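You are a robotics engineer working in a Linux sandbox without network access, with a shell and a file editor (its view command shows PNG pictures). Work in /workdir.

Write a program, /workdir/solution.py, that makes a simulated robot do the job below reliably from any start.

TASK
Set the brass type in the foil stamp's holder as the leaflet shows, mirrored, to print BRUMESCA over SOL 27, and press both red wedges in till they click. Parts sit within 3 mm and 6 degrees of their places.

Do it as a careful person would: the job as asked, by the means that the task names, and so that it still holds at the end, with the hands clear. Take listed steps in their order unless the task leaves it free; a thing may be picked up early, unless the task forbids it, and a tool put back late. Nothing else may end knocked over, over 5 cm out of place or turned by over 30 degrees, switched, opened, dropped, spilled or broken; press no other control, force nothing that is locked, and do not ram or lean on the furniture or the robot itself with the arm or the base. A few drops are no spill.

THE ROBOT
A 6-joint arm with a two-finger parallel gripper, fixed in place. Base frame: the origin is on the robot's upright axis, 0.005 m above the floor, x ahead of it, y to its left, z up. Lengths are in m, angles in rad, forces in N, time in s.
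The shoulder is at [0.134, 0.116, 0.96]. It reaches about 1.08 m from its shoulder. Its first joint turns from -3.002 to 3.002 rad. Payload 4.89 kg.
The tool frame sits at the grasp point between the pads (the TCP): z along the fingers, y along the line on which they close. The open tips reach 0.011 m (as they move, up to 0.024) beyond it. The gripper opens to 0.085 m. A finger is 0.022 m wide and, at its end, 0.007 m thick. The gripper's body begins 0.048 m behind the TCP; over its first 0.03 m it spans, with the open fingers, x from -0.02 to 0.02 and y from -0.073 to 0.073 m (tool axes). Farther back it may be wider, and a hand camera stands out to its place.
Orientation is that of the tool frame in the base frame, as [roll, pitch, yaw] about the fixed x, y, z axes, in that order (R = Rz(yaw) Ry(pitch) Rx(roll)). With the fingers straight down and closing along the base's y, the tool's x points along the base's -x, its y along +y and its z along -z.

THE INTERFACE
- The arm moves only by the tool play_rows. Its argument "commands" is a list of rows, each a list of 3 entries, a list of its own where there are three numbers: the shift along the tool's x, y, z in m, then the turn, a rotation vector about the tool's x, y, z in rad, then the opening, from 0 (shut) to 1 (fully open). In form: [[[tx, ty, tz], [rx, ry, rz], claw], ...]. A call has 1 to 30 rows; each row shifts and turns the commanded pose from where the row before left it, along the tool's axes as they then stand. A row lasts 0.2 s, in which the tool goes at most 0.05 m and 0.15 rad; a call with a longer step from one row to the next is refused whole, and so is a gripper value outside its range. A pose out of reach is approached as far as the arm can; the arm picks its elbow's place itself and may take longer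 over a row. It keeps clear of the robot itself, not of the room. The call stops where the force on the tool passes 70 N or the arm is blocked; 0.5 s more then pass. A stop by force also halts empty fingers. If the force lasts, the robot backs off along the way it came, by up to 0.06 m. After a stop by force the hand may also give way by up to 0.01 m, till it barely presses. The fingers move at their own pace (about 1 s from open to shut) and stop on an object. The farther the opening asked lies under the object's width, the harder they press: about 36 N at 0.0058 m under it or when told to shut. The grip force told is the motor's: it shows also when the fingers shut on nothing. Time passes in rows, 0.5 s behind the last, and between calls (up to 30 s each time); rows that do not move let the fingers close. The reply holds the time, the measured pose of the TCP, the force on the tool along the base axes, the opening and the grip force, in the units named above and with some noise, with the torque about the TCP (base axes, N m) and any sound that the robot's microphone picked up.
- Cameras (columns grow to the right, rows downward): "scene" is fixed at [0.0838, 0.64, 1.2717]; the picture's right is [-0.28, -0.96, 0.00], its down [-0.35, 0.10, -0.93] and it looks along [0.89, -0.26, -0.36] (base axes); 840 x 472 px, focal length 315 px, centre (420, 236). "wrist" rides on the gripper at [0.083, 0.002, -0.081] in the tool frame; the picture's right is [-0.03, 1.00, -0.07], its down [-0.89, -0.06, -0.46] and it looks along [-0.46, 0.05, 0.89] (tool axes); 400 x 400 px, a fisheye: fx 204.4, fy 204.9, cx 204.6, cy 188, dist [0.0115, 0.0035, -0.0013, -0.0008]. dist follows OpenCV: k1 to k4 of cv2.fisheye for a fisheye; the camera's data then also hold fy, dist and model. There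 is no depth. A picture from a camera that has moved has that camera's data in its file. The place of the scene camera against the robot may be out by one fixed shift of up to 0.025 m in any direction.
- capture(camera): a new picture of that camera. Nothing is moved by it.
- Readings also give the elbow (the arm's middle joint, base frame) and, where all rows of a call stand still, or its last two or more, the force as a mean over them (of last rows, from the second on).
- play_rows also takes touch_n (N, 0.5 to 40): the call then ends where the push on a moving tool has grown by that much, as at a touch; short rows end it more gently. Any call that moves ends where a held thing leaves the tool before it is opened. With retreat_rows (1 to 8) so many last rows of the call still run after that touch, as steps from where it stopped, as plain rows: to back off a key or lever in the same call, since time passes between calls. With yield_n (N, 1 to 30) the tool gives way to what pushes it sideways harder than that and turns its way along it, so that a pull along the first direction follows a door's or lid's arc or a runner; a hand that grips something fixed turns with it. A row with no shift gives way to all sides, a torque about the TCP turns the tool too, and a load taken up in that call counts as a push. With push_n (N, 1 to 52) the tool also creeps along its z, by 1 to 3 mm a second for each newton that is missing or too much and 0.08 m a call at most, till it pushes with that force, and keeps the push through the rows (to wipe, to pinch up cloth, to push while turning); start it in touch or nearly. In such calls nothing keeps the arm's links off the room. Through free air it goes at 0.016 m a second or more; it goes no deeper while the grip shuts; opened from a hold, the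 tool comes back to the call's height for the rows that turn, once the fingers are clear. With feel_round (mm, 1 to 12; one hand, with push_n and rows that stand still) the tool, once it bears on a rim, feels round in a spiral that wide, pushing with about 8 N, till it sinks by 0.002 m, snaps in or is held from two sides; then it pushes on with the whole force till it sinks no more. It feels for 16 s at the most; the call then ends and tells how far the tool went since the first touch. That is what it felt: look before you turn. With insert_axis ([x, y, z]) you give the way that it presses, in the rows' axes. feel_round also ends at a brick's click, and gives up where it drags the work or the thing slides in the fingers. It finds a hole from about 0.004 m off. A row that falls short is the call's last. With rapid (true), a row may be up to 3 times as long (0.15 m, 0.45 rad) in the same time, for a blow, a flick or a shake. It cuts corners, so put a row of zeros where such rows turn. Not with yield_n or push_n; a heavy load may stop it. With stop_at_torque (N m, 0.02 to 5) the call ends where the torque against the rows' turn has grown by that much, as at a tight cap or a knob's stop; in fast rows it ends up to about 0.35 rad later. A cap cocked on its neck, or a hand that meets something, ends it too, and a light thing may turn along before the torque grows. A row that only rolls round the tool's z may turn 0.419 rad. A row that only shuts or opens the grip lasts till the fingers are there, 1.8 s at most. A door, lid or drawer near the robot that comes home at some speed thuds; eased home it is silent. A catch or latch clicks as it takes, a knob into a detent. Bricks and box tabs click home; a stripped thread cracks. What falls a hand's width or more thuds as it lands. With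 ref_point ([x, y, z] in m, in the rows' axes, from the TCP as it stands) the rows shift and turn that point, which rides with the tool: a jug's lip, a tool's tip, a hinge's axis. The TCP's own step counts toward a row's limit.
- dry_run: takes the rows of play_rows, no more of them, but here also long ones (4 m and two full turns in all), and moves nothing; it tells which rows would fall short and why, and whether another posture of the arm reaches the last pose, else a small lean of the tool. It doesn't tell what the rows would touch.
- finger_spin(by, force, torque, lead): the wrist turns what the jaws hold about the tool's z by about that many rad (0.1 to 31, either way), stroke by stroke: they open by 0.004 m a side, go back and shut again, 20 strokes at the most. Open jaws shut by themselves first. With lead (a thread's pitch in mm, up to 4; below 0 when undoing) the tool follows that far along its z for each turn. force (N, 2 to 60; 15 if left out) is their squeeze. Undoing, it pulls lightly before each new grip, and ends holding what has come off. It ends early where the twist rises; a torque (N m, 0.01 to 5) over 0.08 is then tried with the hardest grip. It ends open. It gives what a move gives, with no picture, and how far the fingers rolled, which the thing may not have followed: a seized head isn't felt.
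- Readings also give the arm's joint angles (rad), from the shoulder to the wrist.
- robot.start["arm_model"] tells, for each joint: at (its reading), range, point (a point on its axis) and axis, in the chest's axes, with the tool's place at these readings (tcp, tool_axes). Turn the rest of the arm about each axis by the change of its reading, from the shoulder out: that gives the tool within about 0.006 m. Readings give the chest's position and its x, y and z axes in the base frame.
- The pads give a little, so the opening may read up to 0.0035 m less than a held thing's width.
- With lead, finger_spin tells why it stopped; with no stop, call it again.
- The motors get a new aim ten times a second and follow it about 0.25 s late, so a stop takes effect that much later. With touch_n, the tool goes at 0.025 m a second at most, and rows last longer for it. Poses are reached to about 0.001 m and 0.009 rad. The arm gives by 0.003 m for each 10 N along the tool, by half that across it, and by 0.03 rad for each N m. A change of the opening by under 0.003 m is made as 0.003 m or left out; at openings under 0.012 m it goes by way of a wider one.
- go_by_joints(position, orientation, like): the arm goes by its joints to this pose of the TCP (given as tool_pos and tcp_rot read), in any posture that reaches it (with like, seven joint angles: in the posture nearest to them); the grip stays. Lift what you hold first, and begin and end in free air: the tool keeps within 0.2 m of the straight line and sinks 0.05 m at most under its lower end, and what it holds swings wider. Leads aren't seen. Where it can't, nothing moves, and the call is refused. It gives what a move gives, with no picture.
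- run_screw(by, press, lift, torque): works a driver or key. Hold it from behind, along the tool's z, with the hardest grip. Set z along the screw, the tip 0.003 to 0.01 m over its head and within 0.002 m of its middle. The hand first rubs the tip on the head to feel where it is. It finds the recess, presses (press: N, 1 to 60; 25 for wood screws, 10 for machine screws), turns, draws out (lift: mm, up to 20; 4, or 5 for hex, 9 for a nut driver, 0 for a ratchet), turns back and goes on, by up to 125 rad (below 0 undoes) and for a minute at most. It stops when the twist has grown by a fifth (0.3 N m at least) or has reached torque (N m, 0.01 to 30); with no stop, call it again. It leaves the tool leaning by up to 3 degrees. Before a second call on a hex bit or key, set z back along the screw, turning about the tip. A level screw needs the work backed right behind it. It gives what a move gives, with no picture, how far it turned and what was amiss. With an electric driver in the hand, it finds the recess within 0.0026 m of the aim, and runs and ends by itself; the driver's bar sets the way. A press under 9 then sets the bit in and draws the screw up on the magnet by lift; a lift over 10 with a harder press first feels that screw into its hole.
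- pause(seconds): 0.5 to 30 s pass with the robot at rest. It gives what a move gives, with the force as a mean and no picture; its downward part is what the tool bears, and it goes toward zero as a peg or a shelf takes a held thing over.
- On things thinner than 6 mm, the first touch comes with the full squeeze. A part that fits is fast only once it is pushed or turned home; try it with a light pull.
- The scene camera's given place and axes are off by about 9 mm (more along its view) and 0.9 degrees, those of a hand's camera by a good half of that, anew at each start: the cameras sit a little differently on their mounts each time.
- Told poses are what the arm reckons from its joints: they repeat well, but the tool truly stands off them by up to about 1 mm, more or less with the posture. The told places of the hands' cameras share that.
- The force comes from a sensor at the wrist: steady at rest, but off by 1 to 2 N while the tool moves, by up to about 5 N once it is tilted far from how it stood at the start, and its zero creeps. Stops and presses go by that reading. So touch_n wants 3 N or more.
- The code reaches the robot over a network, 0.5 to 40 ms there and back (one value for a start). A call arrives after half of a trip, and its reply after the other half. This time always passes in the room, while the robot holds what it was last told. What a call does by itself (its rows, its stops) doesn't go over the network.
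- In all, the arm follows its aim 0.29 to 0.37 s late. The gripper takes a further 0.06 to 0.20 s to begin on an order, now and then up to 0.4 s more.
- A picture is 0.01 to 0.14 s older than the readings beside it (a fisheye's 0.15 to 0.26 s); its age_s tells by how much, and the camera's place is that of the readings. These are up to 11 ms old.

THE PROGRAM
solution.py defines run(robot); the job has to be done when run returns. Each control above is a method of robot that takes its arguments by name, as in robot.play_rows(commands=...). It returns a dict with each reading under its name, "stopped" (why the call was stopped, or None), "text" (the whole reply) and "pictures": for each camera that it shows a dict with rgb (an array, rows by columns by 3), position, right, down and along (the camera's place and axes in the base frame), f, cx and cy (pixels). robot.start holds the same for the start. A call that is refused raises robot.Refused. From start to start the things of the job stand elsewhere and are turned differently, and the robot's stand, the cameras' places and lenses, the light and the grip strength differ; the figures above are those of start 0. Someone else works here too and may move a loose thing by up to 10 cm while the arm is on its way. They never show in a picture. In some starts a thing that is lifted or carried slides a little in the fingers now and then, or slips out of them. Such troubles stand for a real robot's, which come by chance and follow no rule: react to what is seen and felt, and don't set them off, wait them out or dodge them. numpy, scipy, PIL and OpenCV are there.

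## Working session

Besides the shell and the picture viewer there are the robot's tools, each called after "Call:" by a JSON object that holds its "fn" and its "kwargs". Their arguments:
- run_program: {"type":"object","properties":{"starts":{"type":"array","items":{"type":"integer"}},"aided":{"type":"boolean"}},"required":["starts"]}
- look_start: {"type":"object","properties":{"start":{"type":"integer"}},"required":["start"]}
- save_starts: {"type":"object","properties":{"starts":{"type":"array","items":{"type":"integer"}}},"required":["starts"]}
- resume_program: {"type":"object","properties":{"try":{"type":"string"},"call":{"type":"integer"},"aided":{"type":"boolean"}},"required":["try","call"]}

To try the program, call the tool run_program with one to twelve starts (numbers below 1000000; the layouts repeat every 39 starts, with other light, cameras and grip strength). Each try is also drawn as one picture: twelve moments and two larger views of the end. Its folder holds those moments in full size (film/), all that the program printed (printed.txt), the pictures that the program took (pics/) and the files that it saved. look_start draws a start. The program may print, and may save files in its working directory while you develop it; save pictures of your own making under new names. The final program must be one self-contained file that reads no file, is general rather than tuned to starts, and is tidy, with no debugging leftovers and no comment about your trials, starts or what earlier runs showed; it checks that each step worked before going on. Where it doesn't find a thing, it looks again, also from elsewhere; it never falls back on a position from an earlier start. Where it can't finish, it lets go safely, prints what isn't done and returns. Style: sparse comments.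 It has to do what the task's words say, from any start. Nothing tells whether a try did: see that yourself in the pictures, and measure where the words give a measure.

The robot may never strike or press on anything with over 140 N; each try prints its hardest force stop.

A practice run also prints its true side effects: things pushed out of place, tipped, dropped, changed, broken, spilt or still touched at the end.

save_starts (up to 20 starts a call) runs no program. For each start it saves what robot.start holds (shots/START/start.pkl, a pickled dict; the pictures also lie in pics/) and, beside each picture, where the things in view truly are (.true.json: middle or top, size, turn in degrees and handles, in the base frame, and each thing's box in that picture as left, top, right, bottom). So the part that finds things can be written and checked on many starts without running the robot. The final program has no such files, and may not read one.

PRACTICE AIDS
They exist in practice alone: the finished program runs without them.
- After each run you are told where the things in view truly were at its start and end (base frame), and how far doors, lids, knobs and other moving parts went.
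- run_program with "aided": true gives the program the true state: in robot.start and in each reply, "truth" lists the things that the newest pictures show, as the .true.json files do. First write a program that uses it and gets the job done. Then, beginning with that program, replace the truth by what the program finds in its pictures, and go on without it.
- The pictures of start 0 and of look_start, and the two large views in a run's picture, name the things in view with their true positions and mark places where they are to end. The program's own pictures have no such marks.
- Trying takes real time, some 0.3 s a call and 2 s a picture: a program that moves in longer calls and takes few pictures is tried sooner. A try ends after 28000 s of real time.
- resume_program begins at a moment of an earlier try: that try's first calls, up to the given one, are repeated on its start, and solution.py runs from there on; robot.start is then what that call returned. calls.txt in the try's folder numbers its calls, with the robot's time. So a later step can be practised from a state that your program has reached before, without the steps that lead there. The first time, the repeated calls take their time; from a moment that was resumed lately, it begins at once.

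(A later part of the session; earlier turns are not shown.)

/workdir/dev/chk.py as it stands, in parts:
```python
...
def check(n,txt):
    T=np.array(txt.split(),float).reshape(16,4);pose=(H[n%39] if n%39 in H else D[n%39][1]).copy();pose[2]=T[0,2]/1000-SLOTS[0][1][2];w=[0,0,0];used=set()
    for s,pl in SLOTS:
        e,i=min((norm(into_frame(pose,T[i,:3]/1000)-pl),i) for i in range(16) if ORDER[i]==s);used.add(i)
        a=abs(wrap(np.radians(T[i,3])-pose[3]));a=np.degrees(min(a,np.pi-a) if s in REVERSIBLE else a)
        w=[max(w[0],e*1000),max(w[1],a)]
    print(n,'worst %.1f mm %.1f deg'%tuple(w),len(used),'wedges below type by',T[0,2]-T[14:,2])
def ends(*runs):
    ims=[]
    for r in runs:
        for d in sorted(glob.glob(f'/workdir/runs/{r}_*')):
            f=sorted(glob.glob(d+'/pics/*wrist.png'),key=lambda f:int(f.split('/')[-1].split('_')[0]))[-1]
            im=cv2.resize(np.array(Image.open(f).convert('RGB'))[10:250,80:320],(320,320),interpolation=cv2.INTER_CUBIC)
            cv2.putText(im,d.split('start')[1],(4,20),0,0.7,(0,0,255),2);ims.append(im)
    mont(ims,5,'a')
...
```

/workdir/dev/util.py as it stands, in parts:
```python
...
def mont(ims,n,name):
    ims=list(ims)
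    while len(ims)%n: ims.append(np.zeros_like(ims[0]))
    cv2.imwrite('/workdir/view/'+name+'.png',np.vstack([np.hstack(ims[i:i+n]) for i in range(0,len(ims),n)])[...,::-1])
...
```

Call:
{"fn": "run_program", "kwargs": {"starts": [299,290,248,253,213]}}

```text
start 299: the program ran to its end; ended at 935 s after 499 calls; force stops 0; side effects: none; picture: runs/068_start299/film.png
truly, at the start (base frame, m): letter b slug middle [0.71, 0.742, 0.742], turned 77.0 degrees; letter r slug middle [0.176, 0.566, 0.742], turned 170.0 degrees; letter u slug middle [0.669, 0.446, 0.742], turned -45.0 degrees; letter m slug middle [0.213, 0.626, 0.742], turned -93.0 degrees; letter e slug middle [0.414, 0.447, 0.742], turned 75.0 degrees; letter s slug middle [0.545, 0.439, 0.742], turned 174.0 degrees; letter c slug middle [0.55, 0.478, 0.742], turned 0.0 degrees; letter a slug middle [0.094, 0.467, 0.742], turned -27.0 degrees; letter s slug middle [0.147, 0.76, 0.742], turned -160.0 degrees; letter o slug middle [0.119, 0.694, 0.742], turned 86.0 degrees; letter l slug middle [0.324, 0.453, 0.742], turned -104.0 degrees; blank slug middle [0.487, 0.383, 0.739], turned 70.0 degrees; figure two slug middle [0.183, 0.505, 0.742], turned -113.0 degrees; figure seven slug middle [0.625, 0.471, 0.742], turned -176.0 degrees; locking wedge middle [0.211, 0.546, 0.738], turned -166.0 degrees; locking wedge middle [0.593, 0.53, 0.738], turned 159.0 degrees
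truly, at the end (base frame, m): letter b slug middle [0.483, 0.583, 0.754], turned -6.0 degrees; letter r slug middle [0.467, 0.585, 0.754], turned -6.0 degrees; letter u slug middle [0.451, 0.586, 0.754], turned -6.0 degrees; letter m slug middle [0.435, 0.588, 0.754], turned -6.0 degrees; letter e slug middle [0.419, 0.589, 0.754], turned -6.0 degrees; letter s slug middle [0.402, 0.591, 0.754], turned 174.0 degrees; letter c slug middle [0.386, 0.592, 0.754], turned -6.0 degrees; letter a slug middle [0.37, 0.595, 0.754], turned -6.0 degrees; letter s slug middle [0.462, 0.531, 0.754], turned -6.0 degrees; letter o slug middle [0.446, 0.533, 0.754], turned -6.0 degrees; letter l slug middle [0.43, 0.534, 0.754], turned -6.0 degrees; blank slug middle [0.414, 0.536, 0.751], turned 174.0 degrees; figure two slug middle [0.397, 0.537, 0.754], turned -6.0 degrees; figure seven slug middle [0.381, 0.539, 0.754], turned -6.0 degrees; locking wedge middle [0.365, 0.541, 0.753], turned -6.0 degrees; locking wedge middle [0.354, 0.596, 0.753], turned -6.0 degrees
M: it has slipped out of the fingers
M: it has slipped out of the fingers
O: it did not lift
Both lines are set and locked.

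start 290: the program ran to its end; ended at 1034 s after 528 calls; force stops 0; side effects: none; picture: runs/068_start290/film.png
truly, at the start (base frame, m): letter b slug middle [0.693, -0.606, 0.756], turned 6.0 degrees; letter r slug middle [0.636, -0.666, 0.756], turned 74.0 degrees; letter u slug middle [0.768, -0.231, 0.756], turned -179.0 degrees; letter m slug middle [0.6, -0.373, 0.756], turned 137.0 degrees; letter e slug middle [0.725, -0.7, 0.756], turned -126.0 degrees; letter s slug middle [0.875, -0.069, 0.756], turned -102.0 degrees; letter c slug middle [0.759, -0.067, 0.756], turned 109.0 degrees; letter a slug middle [0.63, -0.407, 0.756], turned -169.0 degrees; letter s slug middle [0.709, -0.196, 0.756], turned -75.0 degrees; letter o slug middle [0.646, -0.563, 0.756], turned 163.0 degrees; letter l slug middle [0.822, -0.586, 0.756], turned 127.0 degrees; blank slug middle [0.674, -0.499, 0.753], turned -153.0 degrees; figure two slug middle [0.6, -0.536, 0.756], turned 49.0 degrees; figure seven slug middle [0.69, -0.241, 0.756], turned 120.0 degrees; locking wedge middle [0.567, -0.476, 0.752], turned -117.0 degrees; locking wedge middle [0.828, -0.506, 0.752], turned 16.0 degrees
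truly, at the end (base frame, m): letter b slug middle [0.783, -0.48, 0.768], turned -95.0 degrees; letter r slug middle [0.786, -0.464, 0.768], turned -95.0 degrees; letter u slug middle [0.787, -0.448, 0.768], turned -95.0 degrees; letter m slug middle [0.788, -0.432, 0.768], turned -95.0 degrees; letter e slug middle [0.79, -0.416, 0.768], turned -95.0 degrees; letter s slug middle [0.732, -0.46, 0.768], turned 85.0 degrees; letter c slug middle [0.792, -0.384, 0.768], turned -95.0 degrees; letter a slug middle [0.794, -0.368, 0.768], turned -95.0 degrees; letter s slug middle [0.791, -0.4, 0.768], turned 85.0 degrees; letter o slug middle [0.733, -0.444, 0.768], turned -95.0 degrees; letter l slug middle [0.735, -0.428, 0.768], turned -95.0 degrees; blank slug middle [0.735, -0.412, 0.765], turned 85.0 degrees; figure two slug middle [0.737, -0.395, 0.768], turned -95.0 degrees; figure seven slug middle [0.738, -0.379, 0.768], turned -94.0 degrees; locking wedge middle [0.739, -0.362, 0.767], turned -95.0 degrees; locking wedge middle [0.795, -0.351, 0.767], turned -95.0 degrees
E: it has slipped out of the fingers
E: it has slipped out of the fingers
Both lines are set and locked.

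start 248: the program ran to its end; ended at 890 s after 469 calls; force stops 0; side effects: none; picture: runs/068_start248/film.png
truly, at the start (base frame, m): letter b slug middle [0.588, -0.342, 0.744], turned 21.0 degrees; letter r slug middle [0.737, -0.321, 0.744], turned 19.0 degrees; letter u slug middle [0.639, -0.062, 0.744], turned -112.0 degrees; letter m slug middle [0.712, -0.002, 0.744], turned 108.0 degrees; letter e slug middle [0.514, -0.231, 0.744], turned -76.0 degrees; letter s slug middle [0.556, -0.471, 0.744], turned -130.0 degrees; letter c slug middle [0.53, 0.012, 0.744], turned 52.0 degrees; letter a slug middle [0.505, -0.188, 0.744], turned -32.0 degrees; letter s slug middle [0.582, 0.121, 0.744], turned -150.0 degrees; letter o slug middle [0.816, -0.561, 0.744], turned 76.0 degrees; letter l slug middle [0.622, -0.549, 0.744], turned 50.0 degrees; blank slug middle [0.505, -0.055, 0.742], turned -150.0 degrees; figure two slug middle [0.58, -0.097, 0.744], turned 94.0 degrees; figure seven slug middle [0.615, -0.183, 0.744], turned 156.0 degrees; locking wedge middle [0.691, -0.391, 0.741], turned -29.0 degrees; locking wedge middle [0.586, 0.017, 0.741], turned -52.0 degrees
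truly, at the end (base frame, m): letter b slug middle [0.72, -0.273, 0.756], turned -83.0 degrees; letter r slug middle [0.718, -0.257, 0.756], turned -83.0 degrees; letter u slug middle [0.716, -0.241, 0.756], turned -83.0 degrees; letter m slug middle [0.714, -0.225, 0.756], turned -83.0 degrees; letter e slug middle [0.712, -0.209, 0.756], turned -83.0 degrees; letter s slug middle [0.71, -0.193, 0.756], turned 97.0 degrees; letter c slug middle [0.708, -0.177, 0.756], turned -83.0 degrees; letter a slug middle [0.706, -0.16, 0.756], turned -83.0 degrees; letter s slug middle [0.664, -0.264, 0.756], turned -83.0 degrees; letter o slug middle [0.662, -0.248, 0.756], turned -83.0 degrees; letter l slug middle [0.66, -0.232, 0.756], turned -83.0 degrees; blank slug middle [0.658, -0.216, 0.754], turned -82.0 degrees; figure two slug middle [0.656, -0.2, 0.756], turned -82.0 degrees; figure seven slug middle [0.654, -0.184, 0.756], turned -83.0 degrees; locking wedge middle [0.703, -0.144, 0.755], turned -83.0 degrees; locking wedge middle [0.652, -0.167, 0.755], turned 97.0 degrees
M: the fingers did not close on it squarely
wedge: it has slipped out of the fingers
Both lines are set and locked.

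start 253: the program ran to its end; ended at 765 s after 401 calls; force stops 0; side effects: none; picture: runs/068_start253/film.png
truly, at the start (base frame, m): letter b slug middle [0.792, 0.154, 0.748], turned 163.0 degrees; letter r slug middle [0.821, 0.241, 0.748], turned -14.0 degrees; letter u slug middle [0.737, 0.358, 0.748], turned 129.0 degrees; letter m slug middle [0.378, 0.483, 0.748], turned -161.0 degrees; letter e slug middle [0.624, 0.222, 0.748], turned -116.0 degrees; letter s slug middle [0.506, 0.549, 0.748], turned 70.0 degrees; letter c slug middle [0.228, 0.502, 0.748], turned -167.0 degrees; letter a slug middle [0.684, 0.238, 0.748], turned 27.0 degrees; letter s slug middle [0.312, 0.377, 0.748], turned -29.0 degrees; letter o slug middle [0.502, 0.248, 0.748], turned 176.0 degrees; letter l slug middle [0.444, 0.366, 0.748], turned -150.0 degrees; blank slug middle [0.548, 0.272, 0.745], turned 95.0 degrees; figure two slug middle [0.653, 0.269, 0.748], turned 97.0 degrees; figure seven slug middle [0.209, 0.466, 0.748], turned 72.0 degrees; locking wedge middle [0.312, 0.566, 0.744], turned -136.0 degrees; locking wedge middle [0.694, 0.395, 0.744], turned -5.0 degrees
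truly, at the end (base frame, m): letter b slug middle [0.658, 0.373, 0.76], turned -35.0 degrees; letter r slug middle [0.645, 0.382, 0.76], turned -35.0 degrees; letter u slug middle [0.632, 0.392, 0.76], turned -35.0 degrees; letter m slug middle [0.62, 0.402, 0.76], turned -35.0 degrees; letter e slug middle [0.606, 0.411, 0.76], turned -35.0 degrees; letter s slug middle [0.592, 0.42, 0.76], turned 144.0 degrees; letter c slug middle [0.579, 0.43, 0.76], turned -36.0 degrees; letter a slug middle [0.566, 0.439, 0.76], turned -36.0 degrees; letter s slug middle [0.614, 0.339, 0.76], turned 145.0 degrees; letter o slug middle [0.601, 0.348, 0.76], turned -35.0 degrees; letter l slug middle [0.588, 0.357, 0.76], turned -35.0 degrees; blank slug middle [0.575, 0.367, 0.757], turned 145.0 degrees; figure two slug middle [0.561, 0.376, 0.76], turned -35.0 degrees; figure seven slug middle [0.548, 0.385, 0.76], turned -35.0 degrees; locking wedge middle [0.534, 0.395, 0.759], turned -35.0 degrees; locking wedge middle [0.552, 0.449, 0.759], turned -36.0 degrees
7: it did not lift
Both lines are set and locked.

start 213: the program ran to its end; ended at 870 s after 461 calls; force stops 0; side effects: none; picture: runs/068_start213/film.png
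truly, at the start (base frame, m): letter b slug middle [0.434, 0.604, 0.752], turned 28.0 degrees; letter r slug middle [0.122, 0.589, 0.752], turned 92.0 degrees; letter u slug middle [0.239, 0.569, 0.752], turned -46.0 degrees; letter m slug middle [0.594, 0.68, 0.752], turned 58.0 degrees; letter e slug middle [0.756, 0.794, 0.752], turned -114.0 degrees; letter s slug middle [0.51, 0.601, 0.752], turned 105.0 degrees; letter c slug middle [0.56, 0.6, 0.752], turned 43.0 degrees; letter a slug middle [0.03, 0.77, 0.752], turned 128.0 degrees; letter s slug middle [0.01, 0.646, 0.752], turned 162.0 degrees; letter o slug middle [0.34, 0.747, 0.752], turned -3.0 degrees; letter l slug middle [0.401, 0.547, 0.752], turned 41.0 degrees; blank slug middle [0.707, 0.725, 0.749], turned 36.0 degrees; figure two slug middle [0.309, 0.522, 0.752], turned -161.0 degrees; figure seven slug middle [0.228, 0.75, 0.752], turned -138.0 degrees; locking wedge middle [0.531, 0.819, 0.748], turned -132.0 degrees; locking wedge middle [0.24, 0.493, 0.748], turned -79.0 degrees
truly, at the end (base frame, m): letter b slug middle [0.45, 0.707, 0.764], turned 2.0 degrees; letter r slug middle [0.434, 0.706, 0.764], turned 2.0 degrees; letter u slug middle [0.418, 0.706, 0.764], turned 2.0 degrees; letter m slug middle [0.402, 0.705, 0.764], turned 2.0 degrees; letter e slug middle [0.385, 0.704, 0.764], turned 2.0 degrees; letter s slug middle [0.369, 0.703, 0.764], turned -178.0 degrees; letter c slug middle [0.353, 0.703, 0.764], turned 2.0 degrees; letter a slug middle [0.336, 0.702, 0.764], turned 2.0 degrees; letter s slug middle [0.436, 0.652, 0.764], turned -178.0 degrees; letter o slug middle [0.42, 0.652, 0.764], turned -178.0 degrees; letter l slug middle [0.404, 0.651, 0.764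], turned 2.0 degrees; blank slug middle [0.388, 0.65, 0.761], turned -178.0 degrees; figure two slug middle [0.371, 0.649, 0.764], turned 2.0 degrees; figure seven slug middle [0.354, 0.648, 0.764], turned 2.0 degrees; locking wedge middle [0.338, 0.648, 0.763], turned -178.0 degrees; locking wedge middle [0.32, 0.701, 0.763], turned 2.0 degrees
A: it has slipped out of the fingers
wedge: it has slipped out of the fingers
Both lines are set and locked.
```

```bash
cd /workdir; cd dev; ../py - <<'P'
from chk import *
R={
299:"483 583 754 -6 467 585 754 -6 451 586 754 -6 435 588 754 -6 419 589 754 -6 402 591 754 174 386 592 754 -6 370 595 754 -6 462 531 754 -6 446 533 754 -6 430 534 754 -6 414 536 751 174 397 537 754 -6 381 539 754 -6 365 541 753 -6 354 596 753 -6",
290:"783 -480 768 -95 786 -464 768 -95 787 -448 768 -95 788 -432 768 -95 790 -416 768 -95 732 -460 768 85 792 -384 768 -95 794 -368 768 -95 791 -400 768 85 733 -444 768 -95 735 -428 768 -95 735 -412 765 85 737 -395 768 -95 738 -379 768 -94 739 -362 767 -95 795 -351 767 -95",
248:"720 -273 756 -83 718 -257 756 -83 716 -241 756 -83 714 -225 756 -83 712 -209 756 -83 710 -193 756 97 708 -177 756 -83 706 -160 756 -83 664 -264 756 -83 662 -248 756 -83 660 -232 756 -83 658 -216 754 -82 656 -200 756 -82 654 -184 756 -83 703 -144 755 -83 652 -167 755 97",
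253:"658 373 760 -35 645 382 760 -35 632 392 760 -35 620 402 760 -35 606 411 760 -35 592 420 760 144 579 430 760 -36 566 439 760 -36 614 339 760 145 601 348 760 -35 588 357 760 -35 575 367 757 145 561 376 760 -35 548 385 760 -35 534 395 759 -35 552 449 759 -36",
213:"450 707 764 2 434 706 764 2 418 706 764 2 402 705 764 2 385 704 764 2 369 703 764 -178 353 703 764 2 336 702 764 2 436 652 764 -178 420 652 764 -178 404 651 764 2 388 650 761 -178 371 649 764 2 354 648 764 2 338 648 763 -178 320 701 763 2"}
for n,t in R.items(): check(n,t)
P
```

```text
299 worst 1.9 mm 0.5 deg 16 wedges below type by [1. 1.]
290 worst 1.6 mm 0.6 deg 16 wedges below type by [1. 1.]
248 worst 1.1 mm 0.6 deg 16 wedges below type by [1. 1.]
253 worst 2.0 mm 0.7 deg 16 wedges below type by [1. 1.]
213 worst 1.6 mm 0.3 deg 16 wedges below type by [1. 1.]
```

Call:
{"fn": "run_program", "kwargs": {"starts": [204,243,282,321,301]}}

```text
start 204: the program ran to its end; ended at 771 s after 408 calls; force stops 0; side effects: none; picture: runs/069_start204/film.png
truly, at the start (base frame, m): letter b slug middle [0.58, 0.474, 0.744], turned 4.0 degrees; letter r slug middle [0.111, 0.575, 0.744], turned 24.0 degrees; letter u slug middle [0.479, 0.485, 0.744], turned 114.0 degrees; letter m slug middle [0.17, 0.732, 0.744], turned -8.0 degrees; letter e slug middle [0.613, 0.441, 0.744], turned 166.0 degrees; letter s slug middle [0.517, 0.386, 0.744], turned 91.0 degrees; letter c slug middle [0.272, 0.614, 0.744], turned 69.0 degrees; letter a slug middle [0.514, 0.444, 0.744], turned 104.0 degrees; letter s slug middle [0.796, 0.417, 0.744], turned 127.0 degrees; letter o slug middle [0.49, 0.662, 0.744], turned 83.0 degrees; letter l slug middle [0.443, 0.448, 0.744],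 turned -19.0 degrees; blank slug middle [0.368, 0.522, 0.741], turned -15.0 degrees; figure two slug middle [0.69, 0.404, 0.744], turned 105.0 degrees; figure seven slug middle [0.656, 0.436, 0.744], turned -97.0 degrees; locking wedge middle [0.359, 0.444, 0.74], turned 46.0 degrees; locking wedge middle [0.773, 0.74, 0.74], turned -120.0 degrees
truly, at the end (base frame, m): letter b slug middle [0.567, 0.582, 0.756], turned -7.0 degrees; letter r slug middle [0.551, 0.584, 0.756], turned -6.0 degrees; letter u slug middle [0.535, 0.586, 0.756], turned -6.0 degrees; letter m slug middle [0.519, 0.588, 0.756], turned -6.0 degrees; letter e slug middle [0.503, 0.59, 0.756], turned -6.0 degrees; letter s slug middle [0.487, 0.592, 0.756], turned 174.0 degrees; letter c slug middle [0.471, 0.593, 0.756], turned -6.0 degrees; letter a slug middle [0.455, 0.596, 0.756], turned -6.0 degrees; letter s slug middle [0.545, 0.53, 0.756], turned -6.0 degrees; letter o slug middle [0.529, 0.532, 0.756], turned 174.0 degrees; letter l slug middle [0.513, 0.534, 0.756], turned -6.0 degrees; blank slug middle [0.497, 0.536, 0.753], turned -6.0 degrees; figure two slug middle [0.481, 0.538, 0.756], turned -6.0 degrees; figure seven slug middle [0.464, 0.539, 0.756], turned -6.0 degrees; locking wedge middle [0.438, 0.597, 0.755], turned 174.0 degrees; locking wedge middle [0.448, 0.542, 0.755], turned -6.0 degrees
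Both lines are set and locked.

start 243: the program ran to its end; ended at 766 s after 407 calls; force stops 0; side effects: none; picture: runs/069_start243/film.png
truly, at the start (base frame, m): letter b slug middle [0.58, 0.474, 0.756], turned 4.0 degrees; letter r slug middle [0.111, 0.575, 0.756], turned 24.0 degrees; letter u slug middle [0.479, 0.485, 0.756], turned 114.0 degrees; letter m slug middle [0.17, 0.732, 0.756], turned -8.0 degrees; letter e slug middle [0.614, 0.441, 0.756], turned 166.0 degrees; letter s slug middle [0.518, 0.386, 0.756], turned 91.0 degrees; letter c slug middle [0.273, 0.614, 0.756], turned 69.0 degrees; letter a slug middle [0.514, 0.444, 0.756], turned 104.0 degrees; letter s slug middle [0.796, 0.417, 0.756], turned 127.0 degrees; letter o slug middle [0.491, 0.662, 0.756], turned 83.0 degrees; letter l slug middle [0.443, 0.448, 0.756], turned -19.0 degrees; blank slug middle [0.368, 0.522, 0.753], turned -15.0 degrees; figure two slug middle [0.69, 0.404, 0.756], turned 105.0 degrees; figure seven slug middle [0.656, 0.436, 0.756], turned -97.0 degrees; locking wedge middle [0.359, 0.444, 0.752], turned 46.0 degrees; letter p slug middle [0.26, 0.528, 0.756], turned 74.0 degrees
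truly, at the end (base frame, m): letter b slug middle [0.567, 0.582, 0.768], turned -7.0 degrees; letter r slug middle [0.552, 0.584, 0.768], turned -7.0 degrees; letter u slug middle [0.536, 0.586, 0.768], turned -7.0 degrees; letter m slug middle [0.52, 0.588, 0.768], turned -7.0 degrees; letter e slug middle [0.504, 0.589, 0.768], turned -7.0 degrees; letter s slug middle [0.487, 0.591, 0.768], turned 174.0 degrees; letter c slug middle [0.471, 0.594, 0.768], turned -6.0 degrees; letter a slug middle [0.455, 0.595, 0.768], turned -5.0 degrees; letter s slug middle [0.545, 0.53, 0.768], turned -6.0 degrees; letter o slug middle [0.529, 0.532, 0.768], turned 174.0 degrees; letter l slug middle [0.512, 0.534, 0.768], turned -6.0 degrees; blank slug middle [0.496, 0.536, 0.765], turned -7.0 degrees; figure two slug middle [0.48, 0.538, 0.768], turned -7.0 degrees; figure seven slug middle [0.464, 0.539, 0.768], turned -7.0 degrees; locking wedge middle [0.438, 0.597, 0.767], turned 174.0 degrees; locking wedge middle [0.448, 0.541, 0.767], turned -8.0 degrees
Both lines are set and locked.

start 282: the program ran to its end; ended at 783 s after 409 calls; force stops 0; side effects: none; picture: runs/069_start282/film.png
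truly, at the start (base frame, m): letter b slug middle [0.58, 0.474, 0.744], turned 4.0 degrees; letter r slug middle [0.111, 0.575, 0.744], turned 24.0 degrees; letter u slug middle [0.479, 0.485, 0.744], turned 114.0 degrees; letter m slug middle [0.17, 0.732, 0.744], turned -8.0 degrees; letter e slug middle [0.614, 0.441, 0.744], turned 166.0 degrees; letter s slug middle [0.518, 0.386, 0.744], turned 91.0 degrees; letter c slug middle [0.273, 0.614, 0.744], turned 69.0 degrees; letter a slug middle [0.514, 0.444, 0.744], turned 104.0 degrees; letter s slug middle [0.796, 0.417, 0.744], turned 127.0 degrees; letter o slug middle [0.491, 0.662, 0.744], turned 83.0 degrees; letter l slug middle [0.443, 0.448, 0.744], turned -19.0 degrees; blank slug middle [0.368, 0.522, 0.741], turned -15.0 degrees; figure two slug middle [0.69, 0.404, 0.744], turned 105.0 degrees; figure seven slug middle [0.656, 0.436, 0.744], turned -97.0 degrees; locking wedge middle [0.359, 0.444, 0.74], turned 46.0 degrees; letter p slug middle [0.26, 0.528, 0.744], turned 74.0 degrees
truly, at the end (base frame, m): letter b slug middle [0.567, 0.582, 0.756], turned -7.0 degrees; letter r slug middle [0.551, 0.584, 0.756], turned -6.0 degrees; letter u slug middle [0.535, 0.585, 0.756], turned -6.0 degrees; letter m slug middle [0.519, 0.587, 0.756], turned -6.0 degrees; letter e slug middle [0.503, 0.589, 0.756], turned -7.0 degrees; letter s slug middle [0.487, 0.591, 0.756], turned 174.0 degrees; letter c slug middle [0.471, 0.593, 0.756], turned -6.0 degrees; letter a slug middle [0.455, 0.595, 0.756], turned -6.0 degrees; letter s slug middle [0.545, 0.53, 0.756], turned -7.0 degrees; letter o slug middle [0.529, 0.532, 0.756], turned 173.0 degrees; letter l slug middle [0.513, 0.533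, 0.756], turned -7.0 degrees; blank slug middle [0.497, 0.535, 0.753], turned -7.0 degrees; figure two slug middle [0.48, 0.537, 0.756], turned -6.0 degrees; figure seven slug middle [0.464, 0.539, 0.756], turned -6.0 degrees; locking wedge middle [0.438, 0.597, 0.755], turned 173.0 degrees; locking wedge middle [0.448, 0.541, 0.755], turned -6.0 degrees
Both lines are set and locked.

start 321: the program ran to its end; ended at 884 s after 476 calls; force stops 0; side effects: none; picture: runs/069_start321/film.png
truly, at the start (base frame, m): letter b slug middle [0.58, 0.474, 0.757], turned 4.0 degrees; letter r slug middle [0.111, 0.575, 0.757], turned 24.0 degrees; letter u slug middle [0.479, 0.485, 0.757], turned 114.0 degrees; letter m slug middle [0.17, 0.732, 0.757], turned -8.0 degrees; letter e slug middle [0.614, 0.441, 0.757], turned 166.0 degrees; letter s slug middle [0.518, 0.386, 0.757], turned 91.0 degrees; letter c slug middle [0.273, 0.614, 0.757], turned 69.0 degrees; letter a slug middle [0.514, 0.444, 0.757], turned 104.0 degrees; letter s slug middle [0.796, 0.417, 0.757], turned 127.0 degrees; letter o slug middle [0.491, 0.662, 0.757], turned 83.0 degrees; letter l slug middle [0.443, 0.448, 0.757], turned -19.0 degrees; blank slug middle [0.368, 0.522, 0.754], turned -15.0 degrees; figure two slug middle [0.69, 0.404, 0.757], turned 105.0 degrees; figure seven slug middle [0.656, 0.436, 0.757], turned -97.0 degrees; locking wedge middle [0.359, 0.444, 0.753], turned 46.0 degrees; letter p slug middle [0.26, 0.528, 0.757], turned 74.0 degrees
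truly, at the end (base frame, m): letter b slug middle [0.567, 0.582, 0.769], turned -7.0 degrees; letter r slug middle [0.552, 0.584, 0.769], turned -7.0 degrees; letter u slug middle [0.536, 0.586, 0.769], turned -7.0 degrees; letter m slug middle [0.52, 0.588, 0.769], turned -7.0 degrees; letter e slug middle [0.504, 0.589, 0.769], turned -7.0 degrees; letter s slug middle [0.487, 0.591, 0.769], turned 173.0 degrees; letter c slug middle [0.47, 0.593, 0.769], turned -6.0 degrees; letter a slug middle [0.454, 0.595, 0.769], turned -7.0 degrees; letter s slug middle [0.545, 0.53, 0.769], turned -7.0 degrees; letter o slug middle [0.529, 0.532, 0.769], turned 173.0 degrees; letter l slug middle [0.513, 0.533, 0.769], turned -7.0 degrees; blank slug middle [0.497, 0.536, 0.766], turned -7.0 degrees; figure two slug middle [0.481, 0.537, 0.769], turned -7.0 degrees; figure seven slug middle [0.465, 0.539, 0.769], turned -7.0 degrees; locking wedge middle [0.438, 0.597, 0.768], turned 173.0 degrees; locking wedge middle [0.448, 0.541, 0.768], turned -7.0 degrees
O: it did not lift
Both lines are set and locked.

start 301: the program ran to its end; ended at 788 s after 431 calls; force stops 0; side effects: none; picture: runs/069_start301/film.png
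truly, at the start (base frame, m): letter b slug middle [0.43, 0.395, 0.755], turned 53.0 degrees; letter r slug middle [0.955, 0.123, 0.755], turned -136.0 degrees; letter u slug middle [0.375, 0.494, 0.755], turned 92.0 degrees; letter m slug middle [0.608, 0.241, 0.755], turned -116.0 degrees; letter e slug middle [0.636, 0.178, 0.755], turned 93.0 degrees; letter s slug middle [0.253, 0.462, 0.755], turned -25.0 degrees; letter c slug middle [0.594, 0.204, 0.755], turned -110.0 degrees; letter a slug middle [0.795, 0.042, 0.755], turned -72.0 degrees; letter s slug middle [0.542, 0.136, 0.755], turned 38.0 degrees; letter o slug middle [0.791, -0.013, 0.755], turned -106.0 degrees; letter l slug middle [0.895, 0.187, 0.755], turned -23.0 degrees; blank slug middle [0.53, 0.371, 0.752], turned -13.0 degrees; figure two slug middle [0.516, 0.601, 0.755], turned -13.0 degrees; figure seven slug middle [0.394, 0.335, 0.755], turned -45.0 degrees; locking wedge middle [0.491, 0.322, 0.751], turned -97.0 degrees; locking wedge middle [0.702, 0.015, 0.751], turned -111.0 degrees
truly, at the end (base frame, m): letter b slug middle [0.716, 0.267, 0.767], turned -41.0 degrees; letter r slug middle [0.704, 0.278, 0.767], turned -41.0 degrees; letter u slug middle [0.692, 0.288, 0.767], turned -41.0 degrees; letter m slug middle [0.68, 0.299, 0.767], turned -41.0 degrees; letter e slug middle [0.668, 0.31, 0.767], turned -41.0 degrees; letter s slug middle [0.655, 0.321, 0.767], turned 139.0 degrees; letter c slug middle [0.643, 0.331, 0.767], turned -41.0 degrees; letter a slug middle [0.631, 0.343, 0.767], turned -41.0 degrees; letter s slug middle [0.668, 0.237, 0.767], turned 139.0 degrees; letter o slug middle [0.656, 0.248, 0.767], turned -41.0 degrees; letter l slug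 middle [0.644, 0.259, 0.767], turned -42.0 degrees; blank slug middle [0.632, 0.269, 0.764], turned 139.0 degrees; figure two slug middle [0.619, 0.281, 0.767], turned -41.0 degrees; figure seven slug middle [0.607, 0.291, 0.767], turned -41.0 degrees; locking wedge middle [0.619, 0.353, 0.766], turned -41.0 degrees; locking wedge middle [0.595, 0.302, 0.766], turned -41.0 degrees
S: it is no longer where it was seen
wedge: it is no longer where it was seen
Both lines are set and locked.
```

```bash
cd /workdir; cd dev; ../py - <<'P'
from chk import *
R={
204:"567 582 756 -7 551 584 756 -6 535 586 756 -6 519 588 756 -6 503 590 756 -6 487 592 756 174 471 593 756 -6 455 596 756 -6 545 530 756 -6 529 532 756 174 513 534 756 -6 497 536 753 -6 481 538 756 -6 464 539 756 -6 438 597 755 174 448 542 755 -6",
243:"567 582 768 -7 552 584 768 -7 536 586 768 -7 520 588 768 -7 504 589 768 -7 487 591 768 174 471 594 768 -6 455 595 768 -5 545 530 768 -6 529 532 768 174 512 534 768 -6 496 536 765 -7 480 538 768 -7 464 539 768 -7 438 597 767 174 448 541 767 -8",
282:"567 582 756 -7 551 584 756 -6 535 585 756 -6 519 587 756 -6 503 589 756 -7 487 591 756 174 471 593 756 -6 455 595 756 -6 545 530 756 -7 529 532 756 173 513 533 756 -7 497 535 753 -7 480 537 756 -6 464 539 756 -6 438 597 755 173 448 541 755 -6",
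321:"567 582 769 -7 552 584 769 -7 536 586 769 -7 520 588 769 -7 504 589 769 -7 487 591 769 173 470 593 769 -6 454 595 769 -7 545 530 769 -7 529 532 769 173 513 533 769 -7 497 536 766 -7 481 537 769 -7 465 539 769 -7 438 597 768 173 448 541 768 -7",
301:"716 267 767 -41 704 278 767 -41 692 288 767 -41 680 299 767 -41 668 310 767 -41 655 321 767 139 643 331 767 -41 631 343 767 -41 668 237 767 139 656 248 767 -41 644 259 767 -42 632 269 764 139 619 281 767 -41 607 291 767 -41 619 353 766 -41 595 302 766 -41"}
for n,t in R.items(): check(n,t)
P
```

```text
204 worst 1.2 mm 0.8 deg 16 wedges below type by [1. 1.]
243 worst 1.7 mm 1.8 deg 16 wedges below type by [1. 1.]
282 worst 1.3 mm 0.8 deg 16 wedges below type by [1. 1.]
321 worst 1.7 mm 0.8 deg 16 wedges below type by [1. 1.]
301 worst 1.6 mm 0.6 deg 16 wedges below type by [1. 1.]
```

Call:
{"fn": "run_program", "kwargs": {"starts": [279,217,202,222,214]}}

```text
start 279: the program ran to its end; ended at 820 s after 436 calls; force stops 0; side effects: none; picture: runs/070_start279/film.png
truly, at the start (base frame, m): letter b slug middle [0.731, 0.007, 0.751], turned -9.0 degrees; letter r slug middle [0.619, -0.276, 0.751], turned 97.0 degrees; letter u slug middle [0.802, -0.755, 0.751], turned -79.0 degrees; letter m slug middle [0.672, -0.363, 0.751], turned 14.0 degrees; letter e slug middle [0.611, -0.325, 0.751], turned -164.0 degrees; letter s slug middle [0.573, -0.342, 0.751], turned 49.0 degrees; letter c slug middle [0.699, -0.304, 0.751], turned -179.0 degrees; letter a slug middle [0.559, -0.513, 0.751], turned -130.0 degrees; letter s slug middle [0.672, -0.589, 0.751], turned -100.0 degrees; letter o slug middle [0.57, -0.429, 0.751], turned -114.0 degrees; letter l slug middle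 [0.868, -0.635, 0.751], turned -127.0 degrees; blank slug middle [0.643, -0.443, 0.748], turned 13.0 degrees; figure two slug middle [0.851, -0.109, 0.751], turned -73.0 degrees; figure seven slug middle [0.643, -0.082, 0.751], turned 8.0 degrees; locking wedge middle [0.603, -0.092, 0.747], turned 149.0 degrees; locking wedge middle [0.805, -0.581, 0.747], turned 82.0 degrees
truly, at the end (base frame, m): letter b slug middle [0.777, -0.426, 0.763], turned -96.0 degrees; letter r slug middle [0.779, -0.411, 0.763], turned -96.0 degrees; letter u slug middle [0.78, -0.395, 0.763], turned -96.0 degrees; letter m slug middle [0.783, -0.378, 0.763], turned -96.0 degrees; letter e slug middle [0.784, -0.362, 0.763], turned -96.0 degrees; letter s slug middle [0.785, -0.346, 0.763], turned -96.0 degrees; letter c slug middle [0.787, -0.33, 0.763], turned -96.0 degrees; letter a slug middle [0.789, -0.313, 0.763], turned -96.0 degrees; letter s slug middle [0.725, -0.405, 0.763], turned 84.0 degrees; letter o slug middle [0.727, -0.389, 0.763], turned 84.0 degrees; letter l slug middle [0.729, -0.373, 0.763], turned -97.0 degrees; blank slug middle [0.73, -0.356, 0.76], turned 84.0 degrees; figure two slug middle [0.732, -0.34, 0.763], turned -96.0 degrees; figure seven slug middle [0.733, -0.324, 0.763], turned -96.0 degrees; locking wedge middle [0.736, -0.308, 0.762], turned -96.0 degrees; locking wedge middle [0.791, -0.297, 0.762], turned 84.0 degrees
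C: it has slipped out of the fingers
Both lines are set and locked.

start 217: the program ran to its end; ended at 751 s after 388 calls; force stops 0; side effects: none; picture: runs/070_start217/film.png
truly, at the start (base frame, m): letter b slug middle [0.208, 0.436, 0.744], turned 169.0 degrees; letter r slug middle [0.383, 0.453, 0.744], turned -171.0 degrees; letter u slug middle [0.503, 0.599, 0.744], turned -142.0 degrees; letter m slug middle [0.481, 0.662, 0.744], turned -22.0 degrees; letter e slug middle [0.437, 0.556, 0.744], turned 154.0 degrees; letter s slug middle [0.047, 0.503, 0.744], turned 173.0 degrees; letter c slug middle [0.566, 0.519, 0.744], turned -7.0 degrees; letter a slug middle [0.027, 0.634, 0.744], turned 90.0 degrees; letter s slug middle [0.398, 0.686, 0.744], turned 70.0 degrees; letter o slug middle [0.162, 0.59, 0.744], turned 50.0 degrees; letter l slug middle [0.624, 0.736, 0.744], turned -150.0 degrees; blank slug middle [0.299, 0.68, 0.741], turned -128.0 degrees; figure two slug middle [0.46, 0.471, 0.744], turned -38.0 degrees; figure seven slug middle [0.114, 0.598, 0.744], turned 65.0 degrees; locking wedge middle [0.247, 0.48, 0.74], turned 55.0 degrees; locking wedge middle [0.18, 0.498, 0.74], turned 68.0 degrees
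truly, at the end (base frame, m): letter b slug middle [0.392, 0.629, 0.756], turned -2.0 degrees; letter r slug middle [0.376, 0.63, 0.756], turned -2.0 degrees; letter u slug middle [0.36, 0.63, 0.756], turned -2.0 degrees; letter m slug middle [0.344, 0.631, 0.756], turned -2.0 degrees; letter e slug middle [0.328, 0.632, 0.756], turned -2.0 degrees; letter s slug middle [0.374, 0.575, 0.756], turned -2.0 degrees; letter c slug middle [0.294, 0.633, 0.756], turned -2.0 degrees; letter a slug middle [0.278, 0.633, 0.756], turned -2.0 degrees; letter s slug middle [0.312, 0.632, 0.756], turned 178.0 degrees; letter o slug middle [0.358, 0.576, 0.756], turned 178.0 degrees; letter l slug middle [0.342, 0.577, 0.756], turned -2.0 degrees; blank slug middle [0.326, 0.578, 0.753], turned -2.0 degrees; figure two slug middle [0.308, 0.578, 0.756], turned -2.0 degrees; figure seven slug middle [0.292, 0.579, 0.756], turned -2.0 degrees; locking wedge middle [0.262, 0.634, 0.755], turned 178.0 degrees; locking wedge middle [0.276, 0.58, 0.755], turned 178.0 degrees
Both lines are set and locked.

start 202: the program ran to its end; ended at 787 s after 418 calls; force stops 0; side effects: none; picture: runs/070_start202/film.png
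truly, at the start (base frame, m): letter b slug middle [0.797, 0.301, 0.757], turned 94.0 degrees; letter r slug middle [0.534, 0.321, 0.757], turned 92.0 degrees; letter u slug middle [0.557, 0.454, 0.757], turned -25.0 degrees; letter m slug middle [0.475, 0.539, 0.757], turned -16.0 degrees; letter e slug middle [0.522, 0.195, 0.757], turned 77.0 degrees; letter s slug middle [0.933, 0.116, 0.757], turned -38.0 degrees; letter c slug middle [0.556, 0.276, 0.757], turned -143.0 degrees; letter a slug middle [0.542, 0.541, 0.757], turned -47.0 degrees; letter s slug middle [0.835, 0.194, 0.757], turned 156.0 degrees; letter o slug middle [0.809, 0.149, 0.757], turned 27.0 degrees; letter l slug middle [0.741, 0.172, 0.757], turned 76.0 degrees; blank slug middle [0.778, 0.121, 0.754], turned 101.0 degrees; figure two slug middle [0.5, 0.368, 0.757], turned -174.0 degrees; figure seven slug middle [0.692, 0.143, 0.757], turned 17.0 degrees; locking wedge middle [0.635, 0.266, 0.753], turned 173.0 degrees; locking wedge middle [0.767, 0.34, 0.753], turned -78.0 degrees
truly, at the end (base frame, m): letter b slug middle [0.772, 0.274, 0.769], turned -38.0 degrees; letter r slug middle [0.76, 0.285, 0.769], turned -38.0 degrees; letter u slug middle [0.747, 0.294, 0.769], turned -38.0 degrees; letter m slug middle [0.734, 0.304, 0.769], turned -38.0 degrees; letter e slug middle [0.721, 0.314, 0.769], turned -38.0 degrees; letter s slug middle [0.727, 0.242, 0.769], turned 142.0 degrees; letter c slug middle [0.696, 0.334, 0.769], turned -38.0 degrees; letter a slug middle [0.682, 0.343, 0.769], turned -38.0 degrees; letter s slug middle [0.709, 0.324, 0.769], turned -38.0 degrees; letter o slug middle [0.714, 0.251, 0.769], turned 142.0 degrees; letter l slug middle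 [0.701, 0.261, 0.769], turned -38.0 degrees; blank slug middle [0.689, 0.271, 0.766], turned -38.0 degrees; figure two slug middle [0.676, 0.281, 0.769], turned -38.0 degrees; figure seven slug middle [0.662, 0.291, 0.769], turned -38.0 degrees; locking wedge middle [0.669, 0.354, 0.768], turned -38.0 degrees; locking wedge middle [0.649, 0.301, 0.768], turned -38.0 degrees
Both lines are set and locked.

start 222: the program ran to its end; ended at 883 s after 473 calls; force stops 0; side effects: none; picture: runs/070_start222/film.png
truly, at the start (base frame, m): letter b slug middle [0.732, -0.307, 0.743], turned -18.0 degrees; letter r slug middle [0.822, -0.381, 0.743], turned 95.0 degrees; letter u slug middle [0.88, 0.252, 0.743], turned -165.0 degrees; letter m slug middle [0.656, 0.055, 0.743], turned 90.0 degrees; letter e slug middle [0.571, 0.188, 0.743], turned 40.0 degrees; letter s slug middle [0.713, -0.223, 0.743], turned -27.0 degrees; letter c slug middle [0.962, -0.319, 0.743], turned 41.0 degrees; letter a slug middle [0.714, -0.023, 0.743], turned -88.0 degrees; letter s slug middle [0.896, -0.071, 0.743], turned -174.0 degrees; letter o slug middle [0.677, -0.195, 0.743], turned 168.0 degrees; letter l slug middle [0.805, -0.417, 0.743], turned -74.0 degrees; blank slug middle [0.603, 0.027, 0.741], turned 16.0 degrees; figure two slug middle [0.677, -0.148, 0.743], turned 122.0 degrees; figure seven slug middle [0.857, -0.284, 0.743], turned -162.0 degrees; locking wedge middle [0.643, -0.084, 0.739], turned -96.0 degrees; locking wedge middle [0.868, 0.116, 0.739], turned 171.0 degrees
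truly, at the end (base frame, m): letter b slug middle [0.86, -0.146, 0.755], turned -78.0 degrees; letter r slug middle [0.856, -0.13, 0.755], turned -78.0 degrees; letter u slug middle [0.853, -0.114, 0.755], turned -78.0 degrees; letter m slug middle [0.849, -0.099, 0.755], turned -78.0 degrees; letter e slug middle [0.846, -0.082, 0.755], turned -78.0 degrees; letter s slug middle [0.803, -0.141, 0.755], turned 102.0 degrees; letter c slug middle [0.84, -0.05, 0.755], turned -79.0 degrees; letter a slug middle [0.837, -0.034, 0.755], turned -78.0 degrees; letter s slug middle [0.843, -0.066, 0.755], turned -79.0 degrees; letter o slug middle [0.8, -0.125, 0.755], turned -78.0 degrees; letter l slug middle [0.797, -0.109, 0.755], turned -78.0 degrees; blank slug middle [0.794, -0.094, 0.753], turned 102.0 degrees; figure two slug middle [0.79, -0.078, 0.755], turned -78.0 degrees; figure seven slug middle [0.787, -0.061, 0.755], turned -79.0 degrees; locking wedge middle [0.833, -0.018, 0.754], turned -78.0 degrees; locking wedge middle [0.783, -0.045, 0.754], turned -79.0 degrees
L: it has slipped out of the fingers
L: it did not lift
Both lines are set and locked.

start 214: the program ran to its end; ended at 822 s after 453 calls; force stops 0; side effects: none; picture: runs/070_start214/film.png
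truly, at the start (base frame, m): letter b slug middle [0.792, 0.155, 0.76], turned 163.0 degrees; letter r slug middle [0.821, 0.241, 0.76], turned -14.0 degrees; letter u slug middle [0.737, 0.359, 0.76], turned 129.0 degrees; letter m slug middle [0.377, 0.483, 0.76], turned -161.0 degrees; letter e slug middle [0.624, 0.222, 0.76], turned -116.0 degrees; letter s slug middle [0.506, 0.55, 0.76], turned 70.0 degrees; letter c slug middle [0.227, 0.502, 0.76], turned -167.0 degrees; letter a slug middle [0.683, 0.238, 0.76], turned 27.0 degrees; letter s slug middle [0.312, 0.377, 0.76], turned -29.0 degrees; letter o slug middle [0.501, 0.248, 0.76], turned 176.0 degrees; letter l slug middle [0.444, 0.366, 0.76], turned -150.0 degrees; blank slug middle [0.548, 0.272, 0.757], turned 96.0 degrees; figure two slug middle [0.653, 0.269, 0.76], turned 97.0 degrees; figure seven slug middle [0.209, 0.466, 0.76], turned 72.0 degrees; locking wedge middle [0.311, 0.566, 0.756], turned -136.0 degrees; locking wedge middle [0.694, 0.396, 0.756], turned -5.0 degrees
truly, at the end (base frame, m): letter b slug middle [0.658, 0.374, 0.772], turned -36.0 degrees; letter r slug middle [0.645, 0.383, 0.772], turned -36.0 degrees; letter u slug middle [0.632, 0.393, 0.772], turned -36.0 degrees; letter m slug middle [0.619, 0.402, 0.772], turned -36.0 degrees; letter e slug middle [0.606, 0.411, 0.772], turned -36.0 degrees; letter s slug middle [0.592, 0.421, 0.772], turned 144.0 degrees; letter c slug middle [0.579, 0.43, 0.772], turned -36.0 degrees; letter a slug middle [0.566, 0.44, 0.772], turned -36.0 degrees; letter s slug middle [0.614, 0.339, 0.772], turned 145.0 degrees; letter o slug middle [0.601, 0.349, 0.772], turned -35.0 degrees; letter l slug middle [0.588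, 0.357, 0.772], turned -35.0 degrees; blank slug middle [0.575, 0.367, 0.769], turned 145.0 degrees; figure two slug middle [0.561, 0.376, 0.772], turned -35.0 degrees; figure seven slug middle [0.548, 0.386, 0.772], turned -35.0 degrees; locking wedge middle [0.534, 0.396, 0.771], turned -35.0 degrees; locking wedge middle [0.552, 0.449, 0.771], turned -36.0 degrees
wedge: it is no longer where it was seen
wedge: it did not lift
wedge: it did not lift
S: it did not lift
Both lines are set and locked.
```

```bash
cd /workdir; cmp solution.py dev/final_v4.py && cmp solution.py runs/070_start214/solution.py && echo final; grep -cE "open\(|pickle|truth|np\.load|imread|imwrite" solution.py; echo -n "slips: "; grep -lE "slipped|did not lift|has slid" runs/06[789]_*/printed.txt runs/070_*/printed.txt | wc -l; echo -n "missed: "; grep -l "squarely" runs/06[789]_*/printed.txt runs/070_*/printed.txt | wc -l; echo -n "gone: "; grep -l "no longer" runs/06[789]_*/printed.txt runs/070_*/printed.txt | wc -l; cd dev; ../py - <<'P'
from chk import *
R={
279:"777 -426 763 -96 779 -411 763 -96 780 -395 763 -96 783 -378 763 -96 784 -362 763 -96 785 -346 763 -96 787 -330 763 -96 789 -313 763 -96 725 -405 763 84 727 -389 763 84 729 -373 763 -97 730 -356 760 84 732 -340 763 -96 733 -324 763 -96 736 -308 762 -96 791 -297 762 84",
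217:"392 629 756 -2 376 630 756 -2 360 630 756 -2 344 631 756 -2 328 632 756 -2 374 575 756 -2 294 633 756 -2 278 633 756 -2 312 632 756 178 358 576 756 178 342 577 756 -2 326 578 753 -2 308 578 756 -2 292 579 756 -2 262 634 755 178 276 580 755 178",
202:"772 274 769 -38 760 285 769 -38 747 294 769 -38 734 304 769 -38 721 314 769 -38 727 242 769 142 696 334 769 -38 682 343 769 -38 709 324 769 -38 714 251 769 142 701 261 769 -38 689 271 766 -38 676 281 769 -38 662 291 769 -38 669 354 768 -38 649 301 768 -38",
222:"860 -146 755 -78 856 -130 755 -78 853 -114 755 -78 849 -99 755 -78 846 -82 755 -78 803 -141 755 102 840 -50 755 -79 837 -34 755 -78 843 -66 755 -79 800 -125 755 -78 797 -109 755 -78 794 -94 753 102 790 -78 755 -78 787 -61 755 -79 833 -18 754 -78 783 -45 754 -79",
214:"658 374 772 -36 645 383 772 -36 632 393 772 -36 619 402 772 -36 606 411 772 -36 592 421 772 144 579 430 772 -36 566 440 772 -36 614 339 772 145 601 349 772 -35 588 357 772 -35 575 367 769 145 561 376 772 -35 548 386 772 -35 534 396 771 -35 552 449 771 -36"}
for n,t in R.items(): check(n,t)
ims=[]
for r in ('067','068','069','070'):
    for d in sorted(glob.glob(f'/workdir/runs/{r}_*')):
        f=sorted(glob.glob(d+'/pics/*wrist.png'),key=lambda f:int(f.split('/')[-1].split('_')[0]))[-1]
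        im=cv2.resize(np.array(Image.open(f).convert('RGB'))[0:250,110:300],(152,200),interpolation=cv2.INTER_AREA)
        cv2.putText(im,d.split('start')[1],(2,196),0,0.45,(0,0,255),1);ims.append(im)
mont(ims,10,'a')
P
```

```text
final
0
slips: 10
missed: 2
gone: 3
279 worst 1.6 mm 1.0 deg 16 wedges below type by [1. 1.]
217 worst 2.0 mm 0.4 deg 16 wedges below type by [1. 1.]
202 worst 1.1 mm 0.4 deg 16 wedges below type by [1. 1.]
222 worst 2.0 mm 1.0 deg 16 wedges below type by [1. 1.]
214 worst 1.7 mm 0.7 deg 16 wedges below type by [1. 1.]
```

View /workdir/view/a.png

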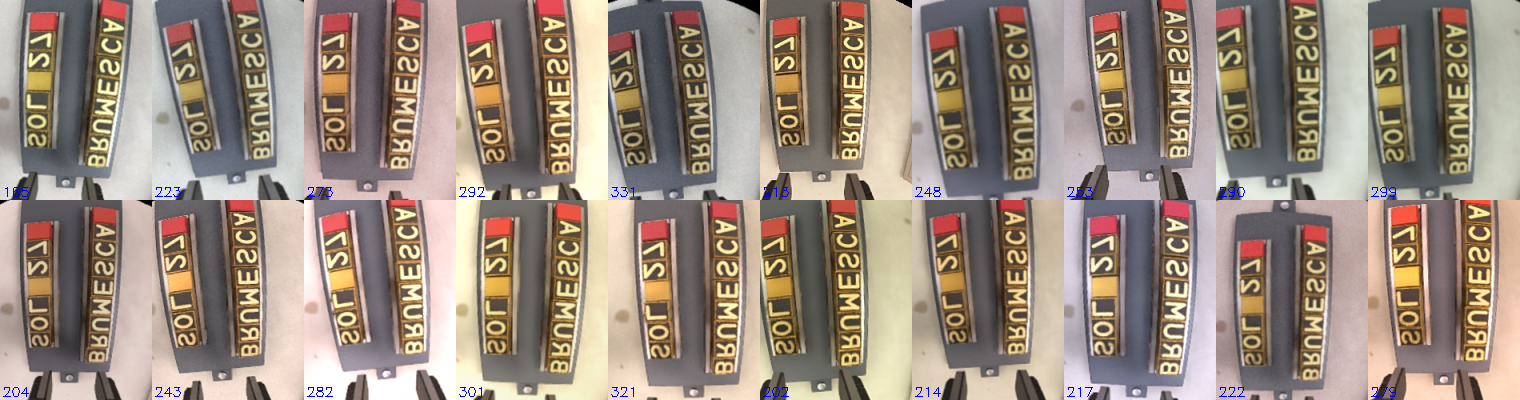

